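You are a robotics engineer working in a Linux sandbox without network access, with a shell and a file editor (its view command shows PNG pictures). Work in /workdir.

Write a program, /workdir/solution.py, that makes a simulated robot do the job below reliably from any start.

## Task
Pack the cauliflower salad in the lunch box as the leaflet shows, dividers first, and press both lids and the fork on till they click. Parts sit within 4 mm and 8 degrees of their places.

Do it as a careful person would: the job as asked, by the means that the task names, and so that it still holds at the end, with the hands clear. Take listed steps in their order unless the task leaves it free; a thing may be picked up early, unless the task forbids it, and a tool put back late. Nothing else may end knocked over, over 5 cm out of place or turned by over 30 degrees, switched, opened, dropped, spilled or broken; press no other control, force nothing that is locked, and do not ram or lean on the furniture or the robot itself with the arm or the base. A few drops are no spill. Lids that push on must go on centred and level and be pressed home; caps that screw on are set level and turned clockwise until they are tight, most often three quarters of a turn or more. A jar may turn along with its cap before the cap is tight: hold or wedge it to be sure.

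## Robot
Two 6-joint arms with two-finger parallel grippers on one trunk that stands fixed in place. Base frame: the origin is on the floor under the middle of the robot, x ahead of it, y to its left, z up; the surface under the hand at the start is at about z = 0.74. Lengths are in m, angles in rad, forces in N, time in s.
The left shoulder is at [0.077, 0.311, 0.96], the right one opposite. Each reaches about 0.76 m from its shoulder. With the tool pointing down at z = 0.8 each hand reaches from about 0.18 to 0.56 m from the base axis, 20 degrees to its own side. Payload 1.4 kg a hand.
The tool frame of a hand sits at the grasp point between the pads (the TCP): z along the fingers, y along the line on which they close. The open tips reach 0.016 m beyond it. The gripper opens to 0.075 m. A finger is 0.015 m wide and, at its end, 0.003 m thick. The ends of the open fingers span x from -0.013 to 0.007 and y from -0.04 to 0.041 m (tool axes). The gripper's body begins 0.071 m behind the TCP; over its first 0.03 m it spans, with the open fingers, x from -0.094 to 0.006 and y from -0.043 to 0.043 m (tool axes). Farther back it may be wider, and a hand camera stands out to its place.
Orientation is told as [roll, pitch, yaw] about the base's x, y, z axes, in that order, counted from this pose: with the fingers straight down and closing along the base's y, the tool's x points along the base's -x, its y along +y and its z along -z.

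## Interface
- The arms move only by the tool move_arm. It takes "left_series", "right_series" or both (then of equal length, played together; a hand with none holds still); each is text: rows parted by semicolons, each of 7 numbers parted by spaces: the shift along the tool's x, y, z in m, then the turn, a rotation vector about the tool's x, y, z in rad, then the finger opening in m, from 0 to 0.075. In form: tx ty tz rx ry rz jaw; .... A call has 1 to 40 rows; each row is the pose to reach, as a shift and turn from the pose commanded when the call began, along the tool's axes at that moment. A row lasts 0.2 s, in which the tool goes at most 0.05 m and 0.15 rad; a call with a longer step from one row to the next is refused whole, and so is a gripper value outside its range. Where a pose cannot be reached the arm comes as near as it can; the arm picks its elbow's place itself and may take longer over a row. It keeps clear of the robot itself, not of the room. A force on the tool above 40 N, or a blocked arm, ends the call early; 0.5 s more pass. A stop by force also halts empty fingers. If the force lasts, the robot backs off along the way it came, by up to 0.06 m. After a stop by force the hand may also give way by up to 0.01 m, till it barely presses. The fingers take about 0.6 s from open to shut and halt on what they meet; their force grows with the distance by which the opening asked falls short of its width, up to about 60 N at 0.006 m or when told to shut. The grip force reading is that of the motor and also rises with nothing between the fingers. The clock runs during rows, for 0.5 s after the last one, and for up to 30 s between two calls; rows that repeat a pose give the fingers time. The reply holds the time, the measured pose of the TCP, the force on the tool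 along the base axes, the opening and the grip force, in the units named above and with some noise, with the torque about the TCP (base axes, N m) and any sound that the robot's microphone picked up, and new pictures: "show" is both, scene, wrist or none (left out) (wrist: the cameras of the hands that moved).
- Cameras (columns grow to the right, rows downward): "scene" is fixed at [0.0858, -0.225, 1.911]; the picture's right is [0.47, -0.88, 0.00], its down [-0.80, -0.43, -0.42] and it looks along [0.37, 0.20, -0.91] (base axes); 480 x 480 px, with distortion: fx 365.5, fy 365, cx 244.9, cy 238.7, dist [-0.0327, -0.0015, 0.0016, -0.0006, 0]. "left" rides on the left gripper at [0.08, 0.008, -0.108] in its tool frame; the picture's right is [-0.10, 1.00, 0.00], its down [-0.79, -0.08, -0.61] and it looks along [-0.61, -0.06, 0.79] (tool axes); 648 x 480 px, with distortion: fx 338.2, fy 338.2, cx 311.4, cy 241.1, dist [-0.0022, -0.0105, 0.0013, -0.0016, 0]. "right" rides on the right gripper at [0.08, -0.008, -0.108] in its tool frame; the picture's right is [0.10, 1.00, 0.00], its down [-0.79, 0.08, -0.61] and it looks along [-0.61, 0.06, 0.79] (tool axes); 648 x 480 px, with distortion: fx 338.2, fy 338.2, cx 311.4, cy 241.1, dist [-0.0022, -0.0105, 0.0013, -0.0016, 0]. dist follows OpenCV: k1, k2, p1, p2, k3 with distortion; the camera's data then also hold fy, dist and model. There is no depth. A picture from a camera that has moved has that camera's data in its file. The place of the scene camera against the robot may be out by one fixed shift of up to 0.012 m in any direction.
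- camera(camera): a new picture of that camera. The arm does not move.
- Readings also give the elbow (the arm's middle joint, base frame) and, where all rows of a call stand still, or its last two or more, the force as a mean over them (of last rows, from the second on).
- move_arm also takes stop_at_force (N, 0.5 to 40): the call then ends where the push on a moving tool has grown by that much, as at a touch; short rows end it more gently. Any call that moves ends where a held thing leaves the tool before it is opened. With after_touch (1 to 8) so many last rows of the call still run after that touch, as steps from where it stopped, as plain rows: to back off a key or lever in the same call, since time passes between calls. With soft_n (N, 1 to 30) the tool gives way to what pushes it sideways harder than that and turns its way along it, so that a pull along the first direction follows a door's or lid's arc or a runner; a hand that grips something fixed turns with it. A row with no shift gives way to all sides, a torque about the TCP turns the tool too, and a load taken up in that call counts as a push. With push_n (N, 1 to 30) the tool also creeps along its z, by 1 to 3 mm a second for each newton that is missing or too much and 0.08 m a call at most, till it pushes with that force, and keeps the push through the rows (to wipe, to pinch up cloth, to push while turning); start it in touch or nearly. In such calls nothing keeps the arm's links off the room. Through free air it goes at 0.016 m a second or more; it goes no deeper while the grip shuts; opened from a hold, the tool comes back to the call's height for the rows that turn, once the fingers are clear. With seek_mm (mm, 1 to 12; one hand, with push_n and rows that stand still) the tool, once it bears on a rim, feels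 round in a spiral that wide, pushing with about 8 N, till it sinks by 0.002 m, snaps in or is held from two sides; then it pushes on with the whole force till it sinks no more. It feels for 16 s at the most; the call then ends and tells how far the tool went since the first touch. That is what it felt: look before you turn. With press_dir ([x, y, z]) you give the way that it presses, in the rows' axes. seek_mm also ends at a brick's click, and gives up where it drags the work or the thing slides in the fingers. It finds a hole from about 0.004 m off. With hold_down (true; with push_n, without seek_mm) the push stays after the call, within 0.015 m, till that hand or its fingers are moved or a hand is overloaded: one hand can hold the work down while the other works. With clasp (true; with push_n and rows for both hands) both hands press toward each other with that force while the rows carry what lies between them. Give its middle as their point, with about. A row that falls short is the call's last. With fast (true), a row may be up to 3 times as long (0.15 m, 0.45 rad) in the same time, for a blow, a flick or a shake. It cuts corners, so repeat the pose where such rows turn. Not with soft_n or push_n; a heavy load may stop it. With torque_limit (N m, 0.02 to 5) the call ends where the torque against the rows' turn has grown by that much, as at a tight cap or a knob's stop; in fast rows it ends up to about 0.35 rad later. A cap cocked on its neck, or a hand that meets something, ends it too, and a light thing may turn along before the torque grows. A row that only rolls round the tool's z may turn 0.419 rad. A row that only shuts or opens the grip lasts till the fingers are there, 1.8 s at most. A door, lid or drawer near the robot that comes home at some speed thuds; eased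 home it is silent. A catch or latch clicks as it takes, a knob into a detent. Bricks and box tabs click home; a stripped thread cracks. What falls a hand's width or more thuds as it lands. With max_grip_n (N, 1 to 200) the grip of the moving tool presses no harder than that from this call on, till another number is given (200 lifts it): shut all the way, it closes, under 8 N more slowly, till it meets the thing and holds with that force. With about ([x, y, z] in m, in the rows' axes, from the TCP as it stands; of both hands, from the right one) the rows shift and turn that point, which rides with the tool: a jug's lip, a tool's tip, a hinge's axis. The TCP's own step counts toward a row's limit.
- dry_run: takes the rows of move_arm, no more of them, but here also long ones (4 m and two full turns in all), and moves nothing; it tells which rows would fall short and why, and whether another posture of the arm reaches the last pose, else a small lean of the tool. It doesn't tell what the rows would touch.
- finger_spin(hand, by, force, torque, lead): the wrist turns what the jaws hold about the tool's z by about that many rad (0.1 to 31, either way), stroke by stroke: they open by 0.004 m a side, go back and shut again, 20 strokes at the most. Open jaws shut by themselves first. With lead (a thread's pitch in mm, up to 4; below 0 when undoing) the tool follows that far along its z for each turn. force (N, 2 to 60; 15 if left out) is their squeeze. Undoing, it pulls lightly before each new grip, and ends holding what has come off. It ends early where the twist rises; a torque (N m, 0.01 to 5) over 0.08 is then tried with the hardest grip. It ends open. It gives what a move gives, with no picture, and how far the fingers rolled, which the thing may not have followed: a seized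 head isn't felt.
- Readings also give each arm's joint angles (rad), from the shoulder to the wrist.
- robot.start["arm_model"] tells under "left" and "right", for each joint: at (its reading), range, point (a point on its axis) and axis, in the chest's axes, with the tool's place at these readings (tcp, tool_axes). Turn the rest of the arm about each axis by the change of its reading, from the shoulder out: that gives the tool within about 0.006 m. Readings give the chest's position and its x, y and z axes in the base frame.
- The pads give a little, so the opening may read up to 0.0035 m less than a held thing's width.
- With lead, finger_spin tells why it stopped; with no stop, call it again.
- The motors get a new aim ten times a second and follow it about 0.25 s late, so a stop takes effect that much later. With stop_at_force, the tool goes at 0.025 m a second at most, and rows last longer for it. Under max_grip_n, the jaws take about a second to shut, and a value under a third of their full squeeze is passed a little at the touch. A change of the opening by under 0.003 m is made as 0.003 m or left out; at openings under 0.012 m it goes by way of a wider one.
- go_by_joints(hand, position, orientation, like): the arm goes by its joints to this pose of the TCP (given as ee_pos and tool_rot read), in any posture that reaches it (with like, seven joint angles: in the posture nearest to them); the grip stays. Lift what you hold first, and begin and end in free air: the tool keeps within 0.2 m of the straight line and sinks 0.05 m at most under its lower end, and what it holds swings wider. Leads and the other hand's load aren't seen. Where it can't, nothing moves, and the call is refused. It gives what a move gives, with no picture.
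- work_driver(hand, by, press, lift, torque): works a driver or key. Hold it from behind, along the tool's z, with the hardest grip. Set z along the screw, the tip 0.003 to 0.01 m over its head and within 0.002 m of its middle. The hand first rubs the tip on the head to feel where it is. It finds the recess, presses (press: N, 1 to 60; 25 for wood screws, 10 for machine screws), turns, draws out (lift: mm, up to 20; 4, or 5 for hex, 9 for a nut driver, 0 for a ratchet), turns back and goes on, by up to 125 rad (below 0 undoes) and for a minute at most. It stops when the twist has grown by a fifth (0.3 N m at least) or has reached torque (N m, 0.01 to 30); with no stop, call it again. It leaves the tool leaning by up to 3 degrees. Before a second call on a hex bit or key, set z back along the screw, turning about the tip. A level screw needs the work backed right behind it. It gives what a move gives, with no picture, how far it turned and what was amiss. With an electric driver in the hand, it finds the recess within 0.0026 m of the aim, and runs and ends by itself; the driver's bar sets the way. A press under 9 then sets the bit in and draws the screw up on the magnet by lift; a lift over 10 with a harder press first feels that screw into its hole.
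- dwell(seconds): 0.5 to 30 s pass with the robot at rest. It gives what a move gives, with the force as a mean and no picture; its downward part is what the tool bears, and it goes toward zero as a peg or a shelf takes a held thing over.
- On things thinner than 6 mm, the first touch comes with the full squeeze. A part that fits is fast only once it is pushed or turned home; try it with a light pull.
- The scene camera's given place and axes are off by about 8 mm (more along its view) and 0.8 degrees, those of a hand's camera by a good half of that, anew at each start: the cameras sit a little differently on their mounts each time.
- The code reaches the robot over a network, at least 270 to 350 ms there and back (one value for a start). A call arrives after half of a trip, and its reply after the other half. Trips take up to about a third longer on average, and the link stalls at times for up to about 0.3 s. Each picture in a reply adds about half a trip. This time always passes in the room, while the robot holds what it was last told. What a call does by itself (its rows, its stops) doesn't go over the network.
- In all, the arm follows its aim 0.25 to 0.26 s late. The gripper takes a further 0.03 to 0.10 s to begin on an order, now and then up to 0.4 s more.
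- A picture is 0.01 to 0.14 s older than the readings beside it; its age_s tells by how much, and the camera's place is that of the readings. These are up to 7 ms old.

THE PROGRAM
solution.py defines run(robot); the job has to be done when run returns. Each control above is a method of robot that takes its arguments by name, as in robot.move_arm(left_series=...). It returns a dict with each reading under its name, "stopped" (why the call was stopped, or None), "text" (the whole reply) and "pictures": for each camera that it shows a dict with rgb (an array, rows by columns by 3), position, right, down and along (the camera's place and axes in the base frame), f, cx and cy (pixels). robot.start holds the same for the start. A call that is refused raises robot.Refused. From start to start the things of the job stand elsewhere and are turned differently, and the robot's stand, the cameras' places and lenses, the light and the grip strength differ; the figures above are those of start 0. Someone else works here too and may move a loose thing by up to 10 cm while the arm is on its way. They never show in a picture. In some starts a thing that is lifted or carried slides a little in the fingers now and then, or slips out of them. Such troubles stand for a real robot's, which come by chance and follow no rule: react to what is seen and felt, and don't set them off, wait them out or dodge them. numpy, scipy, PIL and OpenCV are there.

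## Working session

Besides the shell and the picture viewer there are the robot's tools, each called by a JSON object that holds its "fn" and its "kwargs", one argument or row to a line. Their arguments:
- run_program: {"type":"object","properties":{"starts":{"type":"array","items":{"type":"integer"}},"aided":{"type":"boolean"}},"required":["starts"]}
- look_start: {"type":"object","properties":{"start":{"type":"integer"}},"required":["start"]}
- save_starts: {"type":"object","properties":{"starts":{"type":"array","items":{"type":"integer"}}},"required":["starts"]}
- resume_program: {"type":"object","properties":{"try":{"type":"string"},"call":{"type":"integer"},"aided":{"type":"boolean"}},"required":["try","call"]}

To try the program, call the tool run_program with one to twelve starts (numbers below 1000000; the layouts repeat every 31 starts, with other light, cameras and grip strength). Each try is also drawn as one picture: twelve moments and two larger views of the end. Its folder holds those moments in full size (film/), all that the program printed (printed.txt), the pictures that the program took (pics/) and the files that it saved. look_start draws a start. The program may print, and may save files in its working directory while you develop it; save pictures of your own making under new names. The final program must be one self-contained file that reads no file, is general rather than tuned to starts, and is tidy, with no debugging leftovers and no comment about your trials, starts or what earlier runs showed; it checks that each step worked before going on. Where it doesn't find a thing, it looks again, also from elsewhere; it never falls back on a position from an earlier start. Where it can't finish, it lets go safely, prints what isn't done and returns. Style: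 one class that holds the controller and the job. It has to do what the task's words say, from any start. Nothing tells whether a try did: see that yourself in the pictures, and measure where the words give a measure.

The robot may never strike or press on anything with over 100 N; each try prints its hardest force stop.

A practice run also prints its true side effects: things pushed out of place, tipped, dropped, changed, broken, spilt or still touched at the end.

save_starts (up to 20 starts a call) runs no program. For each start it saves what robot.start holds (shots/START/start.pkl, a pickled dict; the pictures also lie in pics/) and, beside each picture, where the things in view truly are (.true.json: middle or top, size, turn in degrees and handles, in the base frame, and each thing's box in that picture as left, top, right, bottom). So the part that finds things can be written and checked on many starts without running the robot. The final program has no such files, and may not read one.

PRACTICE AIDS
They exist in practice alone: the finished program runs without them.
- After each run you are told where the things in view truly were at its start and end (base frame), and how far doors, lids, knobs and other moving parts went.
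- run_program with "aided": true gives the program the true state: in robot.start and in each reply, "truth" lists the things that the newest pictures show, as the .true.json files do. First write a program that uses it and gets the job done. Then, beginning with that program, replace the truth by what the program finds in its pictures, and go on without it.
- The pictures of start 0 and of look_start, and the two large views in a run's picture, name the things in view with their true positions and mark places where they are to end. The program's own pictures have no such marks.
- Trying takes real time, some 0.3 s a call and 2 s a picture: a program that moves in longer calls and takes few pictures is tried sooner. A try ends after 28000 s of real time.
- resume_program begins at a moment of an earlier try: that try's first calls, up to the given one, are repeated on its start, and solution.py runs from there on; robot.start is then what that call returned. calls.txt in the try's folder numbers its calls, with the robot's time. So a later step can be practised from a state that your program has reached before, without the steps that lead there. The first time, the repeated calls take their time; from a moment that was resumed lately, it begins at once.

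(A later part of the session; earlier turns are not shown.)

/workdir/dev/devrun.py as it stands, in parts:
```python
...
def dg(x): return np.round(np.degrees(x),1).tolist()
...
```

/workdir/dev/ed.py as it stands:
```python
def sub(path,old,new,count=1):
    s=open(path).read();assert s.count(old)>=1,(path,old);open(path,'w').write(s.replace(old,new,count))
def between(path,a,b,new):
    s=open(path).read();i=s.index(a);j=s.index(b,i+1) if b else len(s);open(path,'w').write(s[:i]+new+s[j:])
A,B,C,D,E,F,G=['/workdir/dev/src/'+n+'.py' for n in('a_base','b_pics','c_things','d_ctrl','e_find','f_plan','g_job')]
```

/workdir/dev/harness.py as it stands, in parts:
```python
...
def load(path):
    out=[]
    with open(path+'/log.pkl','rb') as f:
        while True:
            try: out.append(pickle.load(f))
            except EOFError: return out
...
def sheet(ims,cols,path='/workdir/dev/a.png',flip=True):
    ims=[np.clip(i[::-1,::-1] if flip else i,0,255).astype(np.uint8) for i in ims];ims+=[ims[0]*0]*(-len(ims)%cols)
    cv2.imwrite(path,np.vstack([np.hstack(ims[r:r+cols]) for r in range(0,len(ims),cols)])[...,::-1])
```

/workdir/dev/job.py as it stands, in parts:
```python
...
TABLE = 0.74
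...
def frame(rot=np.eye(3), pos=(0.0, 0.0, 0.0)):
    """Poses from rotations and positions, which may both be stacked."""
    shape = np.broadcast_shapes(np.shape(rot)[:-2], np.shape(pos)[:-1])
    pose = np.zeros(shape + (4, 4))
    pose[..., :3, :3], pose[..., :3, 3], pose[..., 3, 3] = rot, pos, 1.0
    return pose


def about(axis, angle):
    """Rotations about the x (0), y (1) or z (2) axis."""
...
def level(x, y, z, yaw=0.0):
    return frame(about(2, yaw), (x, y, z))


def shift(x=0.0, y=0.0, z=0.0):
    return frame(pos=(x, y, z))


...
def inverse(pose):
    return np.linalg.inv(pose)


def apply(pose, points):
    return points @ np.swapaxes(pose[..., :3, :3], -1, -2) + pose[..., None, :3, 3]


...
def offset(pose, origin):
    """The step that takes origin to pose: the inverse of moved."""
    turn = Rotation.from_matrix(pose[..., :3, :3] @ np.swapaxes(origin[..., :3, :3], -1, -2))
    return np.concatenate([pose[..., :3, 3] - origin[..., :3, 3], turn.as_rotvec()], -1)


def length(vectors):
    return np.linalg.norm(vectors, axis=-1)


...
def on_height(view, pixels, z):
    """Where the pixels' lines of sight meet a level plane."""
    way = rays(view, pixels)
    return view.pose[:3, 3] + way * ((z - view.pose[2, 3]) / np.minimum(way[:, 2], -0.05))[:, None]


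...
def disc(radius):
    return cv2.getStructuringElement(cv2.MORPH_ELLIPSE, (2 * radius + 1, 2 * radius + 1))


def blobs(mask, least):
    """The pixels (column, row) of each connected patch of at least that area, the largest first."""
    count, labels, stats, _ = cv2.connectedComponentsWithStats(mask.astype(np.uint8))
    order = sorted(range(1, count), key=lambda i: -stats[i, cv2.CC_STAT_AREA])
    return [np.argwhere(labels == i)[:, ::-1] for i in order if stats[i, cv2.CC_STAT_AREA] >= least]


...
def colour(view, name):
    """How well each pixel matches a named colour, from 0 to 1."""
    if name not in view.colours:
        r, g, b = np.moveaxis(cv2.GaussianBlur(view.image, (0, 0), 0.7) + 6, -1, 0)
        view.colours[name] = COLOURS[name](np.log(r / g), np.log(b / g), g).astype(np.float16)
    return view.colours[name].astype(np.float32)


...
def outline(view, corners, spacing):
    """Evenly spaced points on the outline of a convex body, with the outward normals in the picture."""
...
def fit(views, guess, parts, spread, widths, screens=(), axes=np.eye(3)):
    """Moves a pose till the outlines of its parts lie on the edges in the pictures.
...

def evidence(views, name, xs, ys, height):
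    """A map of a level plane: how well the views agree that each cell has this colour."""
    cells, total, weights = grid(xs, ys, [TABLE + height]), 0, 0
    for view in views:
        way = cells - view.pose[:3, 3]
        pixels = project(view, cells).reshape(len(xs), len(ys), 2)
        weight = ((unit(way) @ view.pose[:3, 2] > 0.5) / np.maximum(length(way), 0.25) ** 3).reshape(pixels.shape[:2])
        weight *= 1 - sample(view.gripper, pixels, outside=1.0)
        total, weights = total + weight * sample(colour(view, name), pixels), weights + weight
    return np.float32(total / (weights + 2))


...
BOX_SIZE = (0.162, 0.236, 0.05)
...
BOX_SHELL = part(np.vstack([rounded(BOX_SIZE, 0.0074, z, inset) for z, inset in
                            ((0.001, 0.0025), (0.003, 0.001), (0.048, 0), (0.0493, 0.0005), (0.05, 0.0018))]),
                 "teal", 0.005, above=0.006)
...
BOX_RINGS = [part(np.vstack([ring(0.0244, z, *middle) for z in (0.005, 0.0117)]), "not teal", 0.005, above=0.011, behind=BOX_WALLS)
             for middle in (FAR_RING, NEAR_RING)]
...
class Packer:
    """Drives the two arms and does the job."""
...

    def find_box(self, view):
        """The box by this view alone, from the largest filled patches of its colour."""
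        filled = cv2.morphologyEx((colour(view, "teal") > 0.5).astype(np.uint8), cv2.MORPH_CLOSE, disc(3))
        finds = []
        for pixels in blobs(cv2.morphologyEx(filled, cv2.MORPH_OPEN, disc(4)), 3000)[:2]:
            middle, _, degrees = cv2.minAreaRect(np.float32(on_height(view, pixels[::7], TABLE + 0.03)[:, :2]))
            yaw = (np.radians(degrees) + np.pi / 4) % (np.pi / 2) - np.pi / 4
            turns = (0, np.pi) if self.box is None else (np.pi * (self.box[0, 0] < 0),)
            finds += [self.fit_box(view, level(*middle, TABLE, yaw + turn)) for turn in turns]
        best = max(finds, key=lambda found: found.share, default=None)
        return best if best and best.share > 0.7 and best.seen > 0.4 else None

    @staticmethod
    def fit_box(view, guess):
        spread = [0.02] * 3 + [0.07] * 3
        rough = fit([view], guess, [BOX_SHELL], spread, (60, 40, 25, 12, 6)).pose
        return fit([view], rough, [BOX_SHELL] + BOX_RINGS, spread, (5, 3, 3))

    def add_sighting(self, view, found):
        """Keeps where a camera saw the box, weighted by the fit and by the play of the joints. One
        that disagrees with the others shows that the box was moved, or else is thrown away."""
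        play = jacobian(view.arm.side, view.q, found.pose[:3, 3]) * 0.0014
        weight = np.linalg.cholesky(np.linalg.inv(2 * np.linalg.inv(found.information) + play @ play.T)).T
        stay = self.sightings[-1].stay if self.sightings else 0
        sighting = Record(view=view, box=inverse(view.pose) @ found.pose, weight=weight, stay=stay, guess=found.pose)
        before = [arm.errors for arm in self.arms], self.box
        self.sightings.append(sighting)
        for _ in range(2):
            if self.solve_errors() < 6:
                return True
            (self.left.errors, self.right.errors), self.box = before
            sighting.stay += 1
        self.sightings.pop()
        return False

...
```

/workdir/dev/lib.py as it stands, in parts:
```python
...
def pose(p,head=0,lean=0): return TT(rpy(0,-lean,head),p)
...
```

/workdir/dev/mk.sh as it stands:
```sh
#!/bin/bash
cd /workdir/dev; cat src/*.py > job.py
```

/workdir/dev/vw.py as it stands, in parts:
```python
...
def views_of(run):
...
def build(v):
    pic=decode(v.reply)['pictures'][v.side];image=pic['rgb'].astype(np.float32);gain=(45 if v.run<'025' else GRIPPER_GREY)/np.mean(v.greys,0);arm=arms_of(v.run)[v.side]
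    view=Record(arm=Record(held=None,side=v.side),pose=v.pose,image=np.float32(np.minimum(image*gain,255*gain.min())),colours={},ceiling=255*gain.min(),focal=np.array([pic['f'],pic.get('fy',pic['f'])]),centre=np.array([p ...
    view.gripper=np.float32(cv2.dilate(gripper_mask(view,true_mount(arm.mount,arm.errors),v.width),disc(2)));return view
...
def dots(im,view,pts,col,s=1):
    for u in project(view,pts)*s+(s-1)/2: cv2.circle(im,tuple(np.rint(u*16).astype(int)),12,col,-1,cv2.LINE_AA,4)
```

View /workdir/dev/a.png

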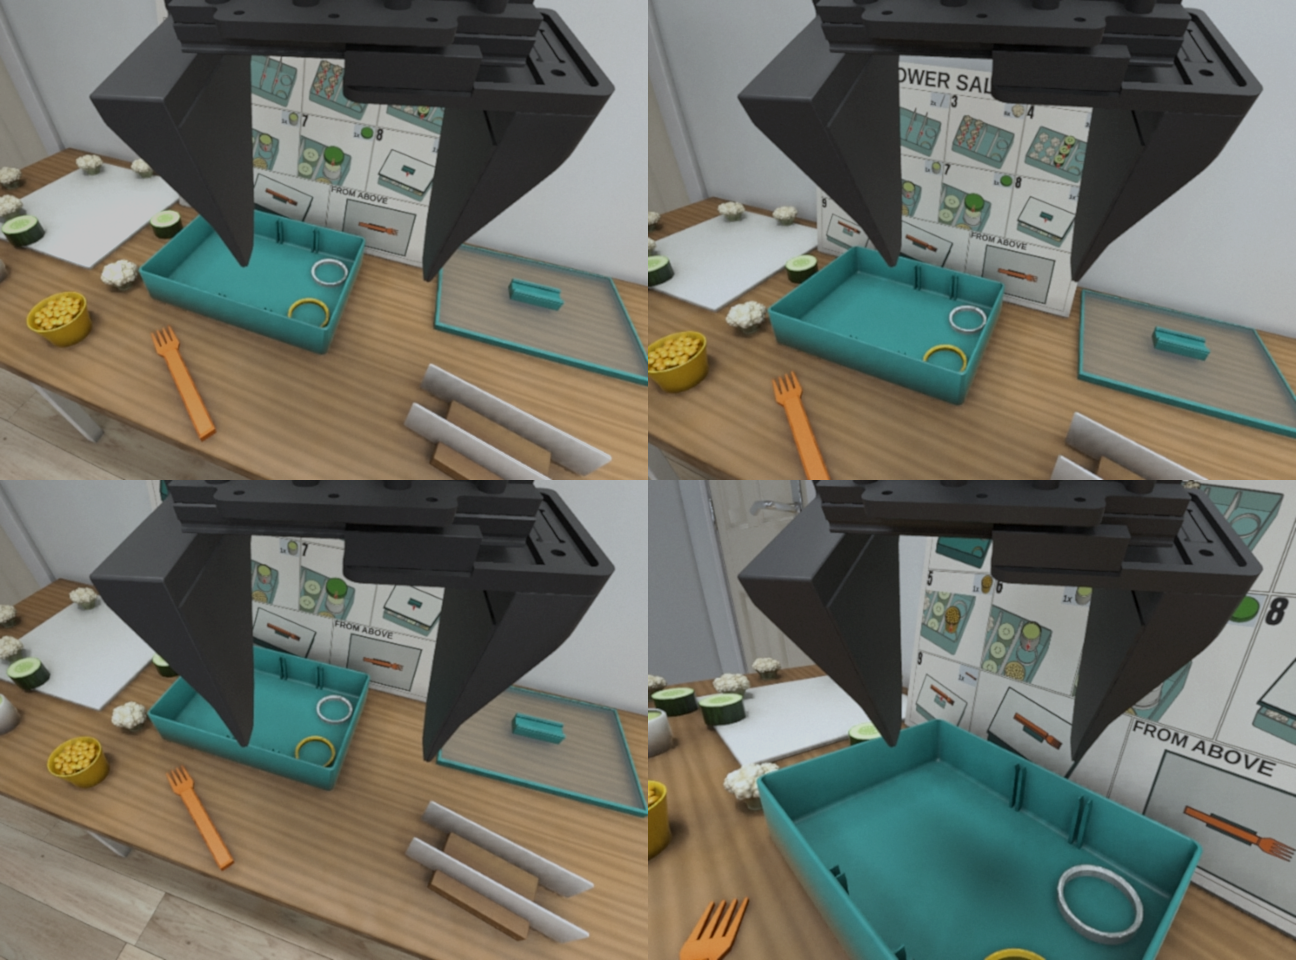

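```bash
cd /workdir/dev && cat > s85.py <<'E'
from vw import *
run='030_start38';V=views_of(run)
S=pickle.load(open('/workdir/runs/030_start38/ck93.pkl','rb'))
for a in S['arms']: print(a.side,a.errors.round(3))
ims=[]
for v in V[:16]:
    view=build(v);tb=[t for t in v.reply.get('truth',[]) if t['name']=='lunch box'][0]
    T=level(*tb['centre'][:2],TABLE,0)
    im=np.clip(view.image,0,255).astype(np.uint8).copy()
    dots(im,view,outline(view,apply(T,BOX_SHELL.corners),.006)[0],(255,0,0))
    filled = cv2.morphologyEx((colour(view, "teal") > 0.5).astype(np.uint8), cv2.MORPH_CLOSE, disc(3));o=[]
    for pixels in blobs(cv2.morphologyEx(filled, cv2.MORPH_OPEN, disc(4)), 3000)[:1]:
        middle, size, degrees = cv2.minAreaRect(np.float32(on_height(view, pixels[::7], TABLE + 0.03)[:, :2]))
        yaw = (np.radians(degrees) + np.pi / 4) % (np.pi / 2) - np.pi / 4
        f=Packer.fit_box(view,level(*middle,TABLE,yaw));dots(im,view,outline(view,apply(f.pose,BOX_SHELL.corners),.006)[0],(255,255,0))
        o.append((np.round(middle,3),np.round(size,3),dg(yaw),'fit',f.pose[:3,3].round(3),dg(offset(f.pose,np.eye(4))[3:]),round(float(f.share),2),round(f.seen,2)))
    f=Packer.fit_box(view,T)
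    print(v.n,o,'| from truth',f.pose[:3,3].round(3),dg(offset(f.pose,np.eye(4))[3:]),round(float(f.share),2),round(f.seen,2))
    ims.append(cv2.resize(im,None,fx=.7,fy=.7,interpolation=cv2.INTER_AREA))
sheet(ims,4)
E
OMP_NUM_THREADS=1 python s85.py
```

```text
left [-0.003 -0.006 -0.003 -0.055  0.023  0.015 -0.     0.001 -0.    -0.003 -0.007  0.002  0.001 -0.002 -0.006 -0.015 -0.005  0.001  0.     0.005]
right [-0.004 -0.008  0.002  0.097  0.005 -0.018  0.    -0.001  0.001 -0.008 -0.003  0.002 -0.001  0.002 -0.003  0.001 -0.002  0.001  0.     0.005]
3 [(array([0.618, 0.13 ]), array([0.311, 0.247]), -4.4, 'fit', array([0.581, 0.1  , 0.768]), [7.5, -1.1, 2.4], 0.73, np.float64(0.8))] | from truth [0.571 0.099 0.772] [3.7, -4.5, -0.8] 0.95 0.82
5 [(array([0.628, 0.149]), array([0.34 , 0.265]), -3.7, 'fit', array([0.622, 0.14 , 0.748]), [5.0, -1.6, 1.2], 0.58, np.float64(0.89))] | from truth [0.567 0.101 0.777] [3.9, -4.0, -0.8] 0.96 0.91
7 [(array([0.608, 0.119]), array([0.29 , 0.237]), -4.3, 'fit', array([0.581, 0.102, 0.76 ]), [1.1, -1.5, -4.3], 0.68, np.float64(0.73))] | from truth [0.57  0.098 0.766] [3.1, -4.5, -0.9] 0.94 0.75
9 [(array([0.605, 0.154]), array([0.359, 0.256]), -2.8, 'fit', array([0.598, 0.145, 0.738]), [3.4, -3.1, -1.4], 0.53, np.float64(0.94))] | from truth [0.555 0.095 0.759] [3.9, -3.5, -0.8] 0.93 0.75
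11 [(array([0.586, 0.064]), array([0.328, 0.245]), -10.9, 'fit', array([0.586, 0.048, 0.736]), [2.2, -5.2, -3.6], 0.63, np.float64(0.74))] | from truth [0.548 0.016 0.758] [2.7, -4.9, -2.8] 0.9 0.61
13 [(array([0.592, 0.083]), array([0.328, 0.259]), -12.3, 'fit', array([0.606, 0.061, 0.723]), [-1.1, -9.5, -9.1], 0.49, np.float64(0.89))] | from truth [0.546 0.017 0.753] [2.8, -4.9, -2.9] 0.91 0.56
15 [(array([0.586, 0.054]), array([0.332, 0.259]), -10.8, 'fit', array([0.584, 0.047, 0.735]), [1.4, -8.3, -6.3], 0.64, np.float64(0.73))] | from truth [0.543 0.016 0.76 ] [5.0, -2.5, -0.5] 0.88 0.63
17 [(array([0.583, 0.073]), array([0.302, 0.251]), -12.6, 'fit', array([0.591, 0.051, 0.727]), [0.7, -9.2, -7.5], 0.68, np.float64(0.66))] | from truth [0.544 0.017 0.753] [4.6, -3.2, -1.0] 0.91 0.51
19 [(array([0.583, 0.065]), array([0.327, 0.241]), -9.6, 'fit', array([0.594, 0.056, 0.732]), [3.6, -3.3, -0.6], 0.58, np.float64(0.95))] | from truth [0.551 0.011 0.758] [2.3, -4.5, -2.3] 0.92 0.61
21 [(array([0.576, 0.109]), array([0.257, 0.242]), -12.1, 'fit', array([0.593, 0.08 , 0.722]), [-0.0, -6.1, -6.4], 0.72, np.float64(0.73))] | from truth [0.544 0.013 0.754] [4.5, -2.7, -0.7] 0.9 0.46
23 [(array([0.593, 0.068]), array([0.271, 0.25 ]), -1.2, 'fit', array([0.584, 0.053, 0.73 ]), [2.8, -3.7, -1.7], 0.69, np.float64(0.63))] | from truth [0.549 0.011 0.753] [3.3, -3.3, -1.1] 0.92 0.42
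25 [(array([0.59 , 0.052]), array([0.313, 0.24 ]), -6.7, 'fit', array([0.582, 0.038, 0.738]), [1.2, -5.3, -3.4], 0.52, np.float64(0.97))] | from truth [0.555 0.01  0.756] [2.6, -4.3, -1.5] 0.92 0.67
27 [(array([0.594, 0.053]), array([0.346, 0.267]), -9.8, 'fit', array([0.59 , 0.048, 0.737]), [0.3, -8.3, -7.1], 0.5, np.float64(0.92))] | from truth [0.543 0.009 0.763] [4.7, -1.9, 0.0] 0.71 0.72
29 [(array([0.582, 0.092]), array([0.253, 0.241]), -12.4, 'fit', array([0.588, 0.059, 0.726]), [-1.3, -10.8, -8.8], 0.7, np.float64(0.59))] | from truth [0.543 0.02  0.757] [4.9, -3.4, -1.1] 0.92 0.48
31 [(array([0.585, 0.092]), array([0.283, 0.24 ]), -10.5, 'fit', array([0.592, 0.064, 0.731]), [2.6, -4.7, -2.9], 0.68, np.float64(0.82))] | from truth [0.547 0.014 0.759] [3.3, -4.2, -1.9] 0.9 0.5
33 [(array([0.589, 0.05 ]), array([0.334, 0.25 ]), -10.3, 'fit', array([0.592, 0.038, 0.735]), [2.5, -4.4, -2.1], 0.46, np.float64(0.94))] | from truth [0.552 0.01  0.758] [2.8, -4.2, -1.6] 0.92 0.75
```

View /workdir/dev/a.png

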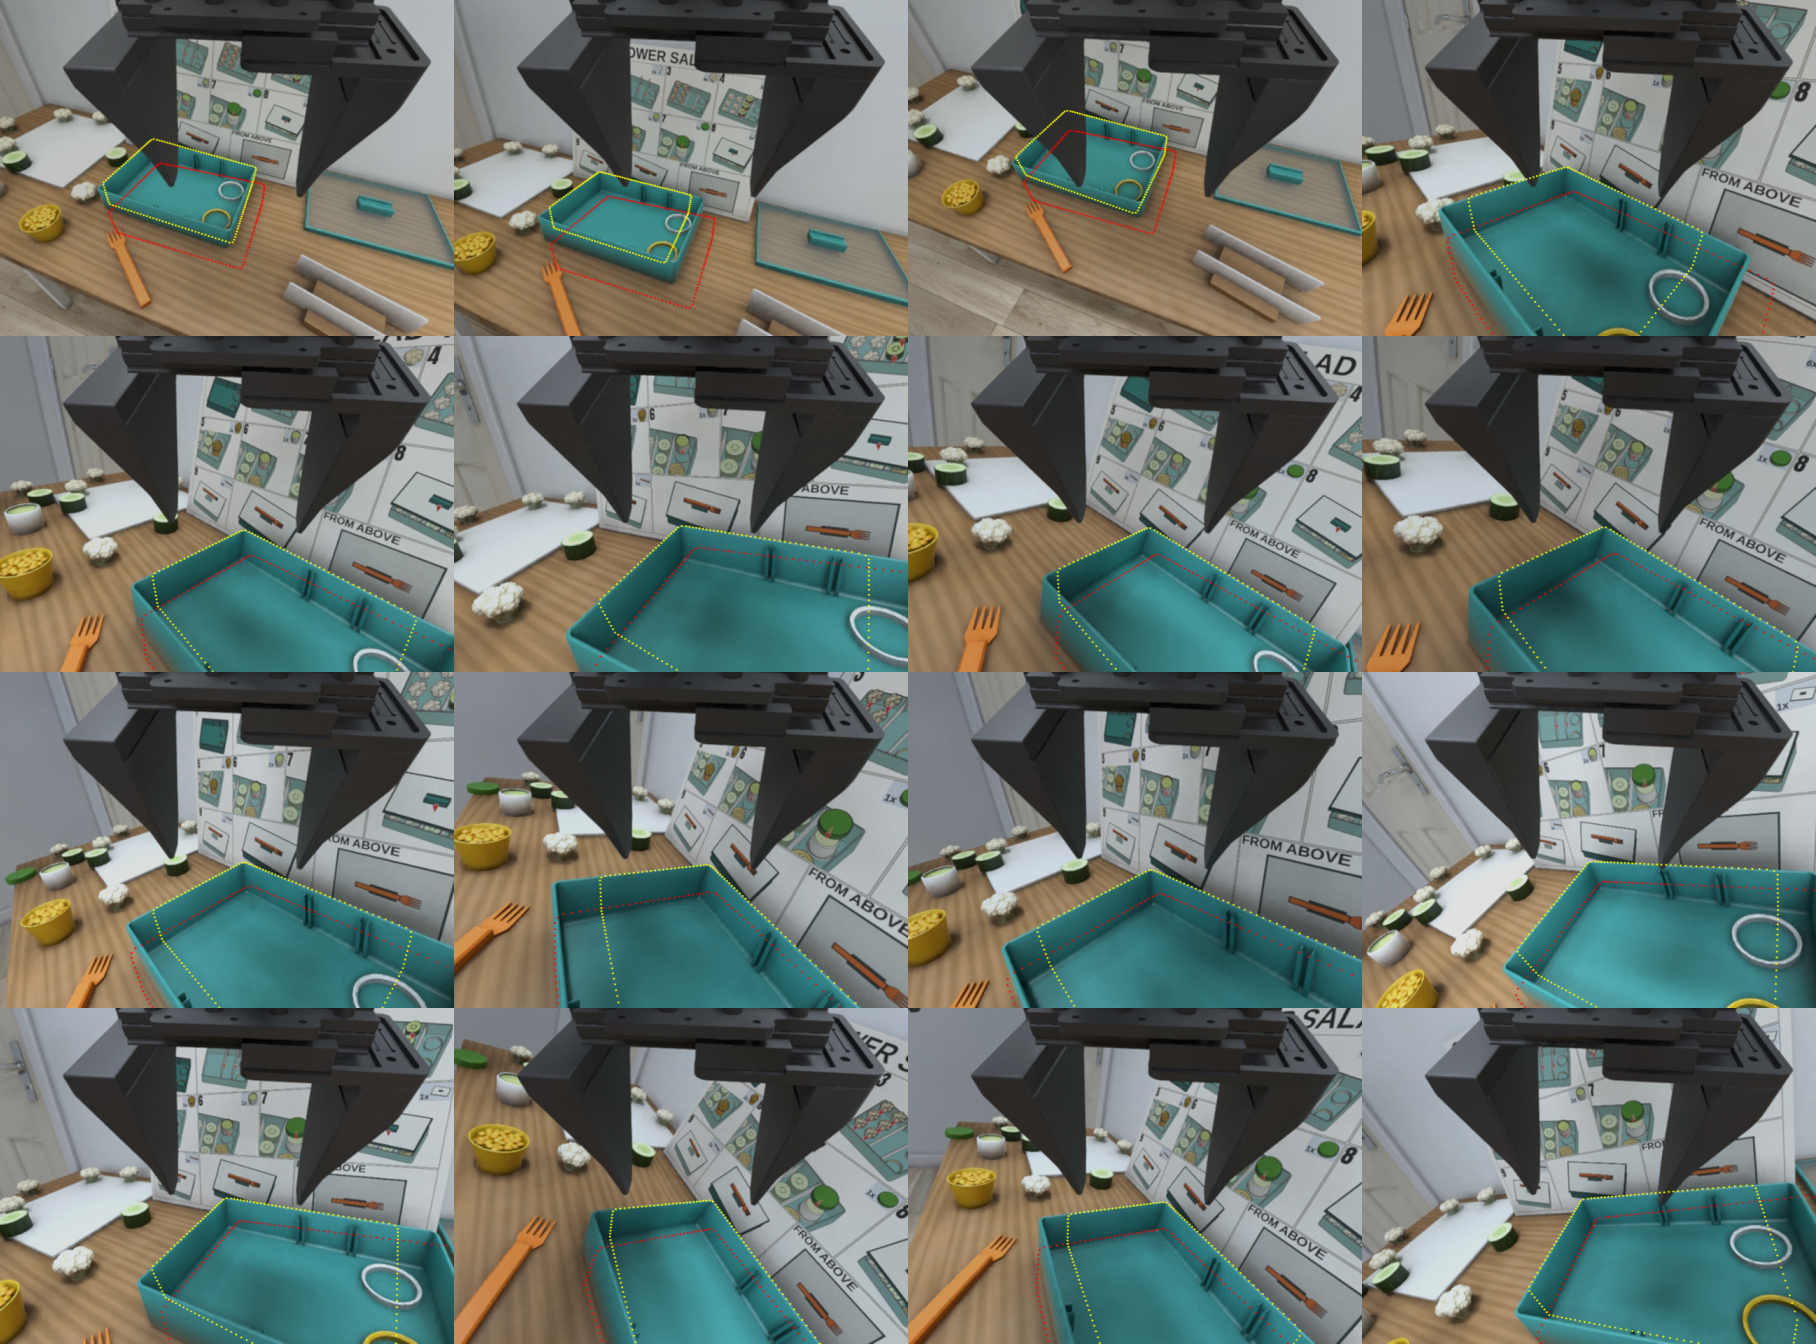

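```bash
cd /workdir/dev && cat > e_.py <<'E'
from ed import *
sub(B,'def evidence(views','''def box_guesses(view):
    """Rough poses of the box from the largest filled patches of its colour. Such a patch may be cut
    off at any side, and the camera's pitch may be well off."""
    filled = cv2.morphologyEx((colour(view, "teal") > 0.5).astype(np.uint8), cv2.MORPH_CLOSE, disc(3))
    for pixels in blobs(cv2.morphologyEx(filled, cv2.MORPH_OPEN, disc(4)), 3000)[:2]:
        for share in ((0.5, 0.5), (0, 0), (0, 1), (1, 0), (1, 1)):
            for pitch in (0, -0.06, 0.06, -0.12, 0.12):
                pitched = Record(**{**vars(view), "pose": view.pose @ frame(about(0, pitch))})
                points = on_height(pitched, pixels[::7], TABLE + 0.03)
                yaw = (np.radians(cv2.minAreaRect(np.float32(points[:, :2]))[2]) + np.pi / 4) % (np.pi / 2) - np.pi / 4
                own = (points @ about(2, yaw))[:, :2]
                spare = np.minimum(np.ptp(own, axis=0) - BOX_SIZE[:2] - 0.02, 0)
                middle = (own.min(0) + own.max(0)) / 2 + spare * (np.array(share) - 0.5)
                yield view.pose @ inverse(pitched.pose) @ level(0, 0, TABLE, yaw) @ shift(*middle)


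def evidence(views''')
between(D,'    def find_box(self, view):','    def add_sighting','''    def find_box(self, view):
        """The box by this view alone. At first sight its rings have to show which way round it stands."""
        best = None
        for guess in box_guesses(view):
            for turn in (0, np.pi) if self.box is None else (np.pi * (self.box[0, 0] < 0),):
                found = self.fit_box(view, guess @ level(0, 0, 0, turn))
                rings = fit([view], found.pose, BOX_RINGS, [1e-4] * 6, (3,))
                if found.seen > 0.4 and found.share > (best.share if best else 0.75):
                    best = found if self.box is not None or rings.share > 0.7 and rings.visible > 12 else best
            if best and best.share > 0.87:
                break
        return best

    @staticmethod
    def fit_box(view, guess):
        spread = [0.02] * 3 + [0.07] * 3
        rough = fit([view], guess, [BOX_SHELL], spread, (60, 40, 25, 12, 6)).pose
        return fit([view], rough, [BOX_SHELL] + BOX_RINGS, spread, (5, 3, 3))

''')
E
python e_.py && ./mk.sh && cat > s86.py <<'E'
from vw import *
for run in sys.argv[1:]:
    V=views_of(run);o=[];t0=time.time()
    for i,v in enumerate(V[:(16 if run.startswith('030') else 5)]):
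        view=build(v);tb=[t for t in v.reply.get('truth',[]) if t['name']=='lunch box']
        if not tb: continue
        ref=Packer.fit_box(view,level(*tb[0]['centre'][:2],TABLE,np.radians(tb[0]['yaw']+90) if 'yaw' in tb[0] else 0));s=''
        for b in (None,np.eye(4)):
            p=Packer.__new__(Packer);p.box=b;f=p.find_box(view)
            s+=' --' if f is None else ' %.2f%s'%(f.share,'' if length(offset(f.pose,ref.pose)*(1,1,1,.1,.1,.1))<.006 else '!%d'%(1e3*length(offset(f.pose,ref.pose)*(1,1,1,.1,.1,.1))))
        o.append('[%.2f%s]'%(ref.share,s))
    print(run,' '.join(o),'t%.0f'%(time.time()-t0),flush=True)
E
OMP_NUM_THREADS=1 python s86.py 030_start38 024_start31 024_start32 024_start33 024_start34 025_start33 025_start34 025_start35 025_start36 027_start37
```

```text
030_start38 [0.95 0.95 0.95] [0.96 0.97 0.97] [0.94 0.94 0.94] [0.93 0.93 0.93] [0.90 -- 0.91] [0.91 -- 0.91] [0.88 -- 0.88] [0.91 -- 0.91] [0.92 0.91 0.91] [0.90 -- 0.91] [0.92 -- 0.92] [0.92 0.88 0.88] [0.71 0.87!10 0.87!10] [0.92 -- 0.89] [0.90 -- 0.90] [0.92 0.92 0.92] t32
024_start31 [0.92 0.94 0.94] [0.93 0.93 0.93] [0.95 0.95 0.95] [0.95 0.95 0.95] [0.94 0.94 0.94] t1
024_start32 [0.99 0.99 0.99] [0.93 0.93 0.93] [0.93 0.94 0.94] [0.91 0.91 0.91] [0.73 -- 0.79] t5
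024_start33 [0.93 0.93 0.93] [0.94 0.94 0.94] [0.95 0.95 0.95] [0.96 0.95 0.95] [0.93 0.93 0.93] t4
024_start34 [1.00 1.00 1.00] [0.93 0.93 0.93] [0.67 -- --] [0.99 0.99 0.99] [0.90 0.90 0.90] t6
025_start33 [0.94 0.94 0.94] [0.93 0.94 0.94] [0.94 0.94 0.94] [0.95 -- 0.95] [0.94 0.93 0.93] t4
025_start34 [0.99 1.00 1.00] [0.92 0.92 0.92] [0.65 -- --] [0.99 0.99 0.99] [0.89 0.89 0.89] t6
025_start35 [1.00 1.00 1.00] [0.97 0.97 0.97] [0.96 0.96 0.96] [0.78 -- --] [0.84 0.86 0.86] t10
025_start36 [0.99 0.99 0.99] [0.95 0.95 0.95] [0.93 0.93 0.93] [0.91 -- 0.92] [0.96 0.96 0.96] t4
027_start37 [0.96 0.96 0.96] [0.95 0.95 0.95] [0.97 0.97 0.97] [0.94 -- 0.94] [0.98 0.96 0.96] t4
```

```bash
cd /workdir; cat solution.py; wc -l dev/src/*.py; ls runs | tail -12
```

```text
import sys; sys.path.insert(0,'/workdir/dev')
from devrun import *
class T(Dev):
    off=None
    def seat(s,kind,index):
        P=super().seat(kind,index)
        return P if s.off is None else P@shift(*s.off)
def fix(p,t,idx):
    for _ in range(9):
        if t.place is None:
            if not t.sure:
                p.study(t);t=min(p.of_kind(CUCUMBER),key=lambda o:length(o.pose[:3,3]-t.pose[:3,3]))
            else: p.advance(t,idx)
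    p.say('   RESULT',t.place,p.rel(t));return t
def run(robot):
    p=T(Rec(robot));p.prepare();p.pack(DIVIDER)
    for idx,offs in ((0,[(7,0),(7,1)]),(1,[(-7,0),(-7,-1)])):
        t,i=p.next_move(CUCUMBER);t=fix(p,t,idx)
        for o in offs:
            p.say('=== displace',o);p.off=np.array(o)/1e3;t.place=None;t.tries=0
            p.slide(t,idx,p.side_strokes);p.off=None;t.tries=0;t=fix(p,t,idx)
    p.pack(CUCUMBER)
  302 dev/src/a_base.py
  292 dev/src/b_pics.py
  185 dev/src/c_things.py
  383 dev/src/d_ctrl.py
  206 dev/src/e_find.py
  310 dev/src/f_plan.py
  123 dev/src/g_job.py
 1801 total
024_start32
024_start33
024_start34
025_start33
025_start34
025_start35
025_start36
026_start34
027_start37
028_start37
029_start37
030_start38
```

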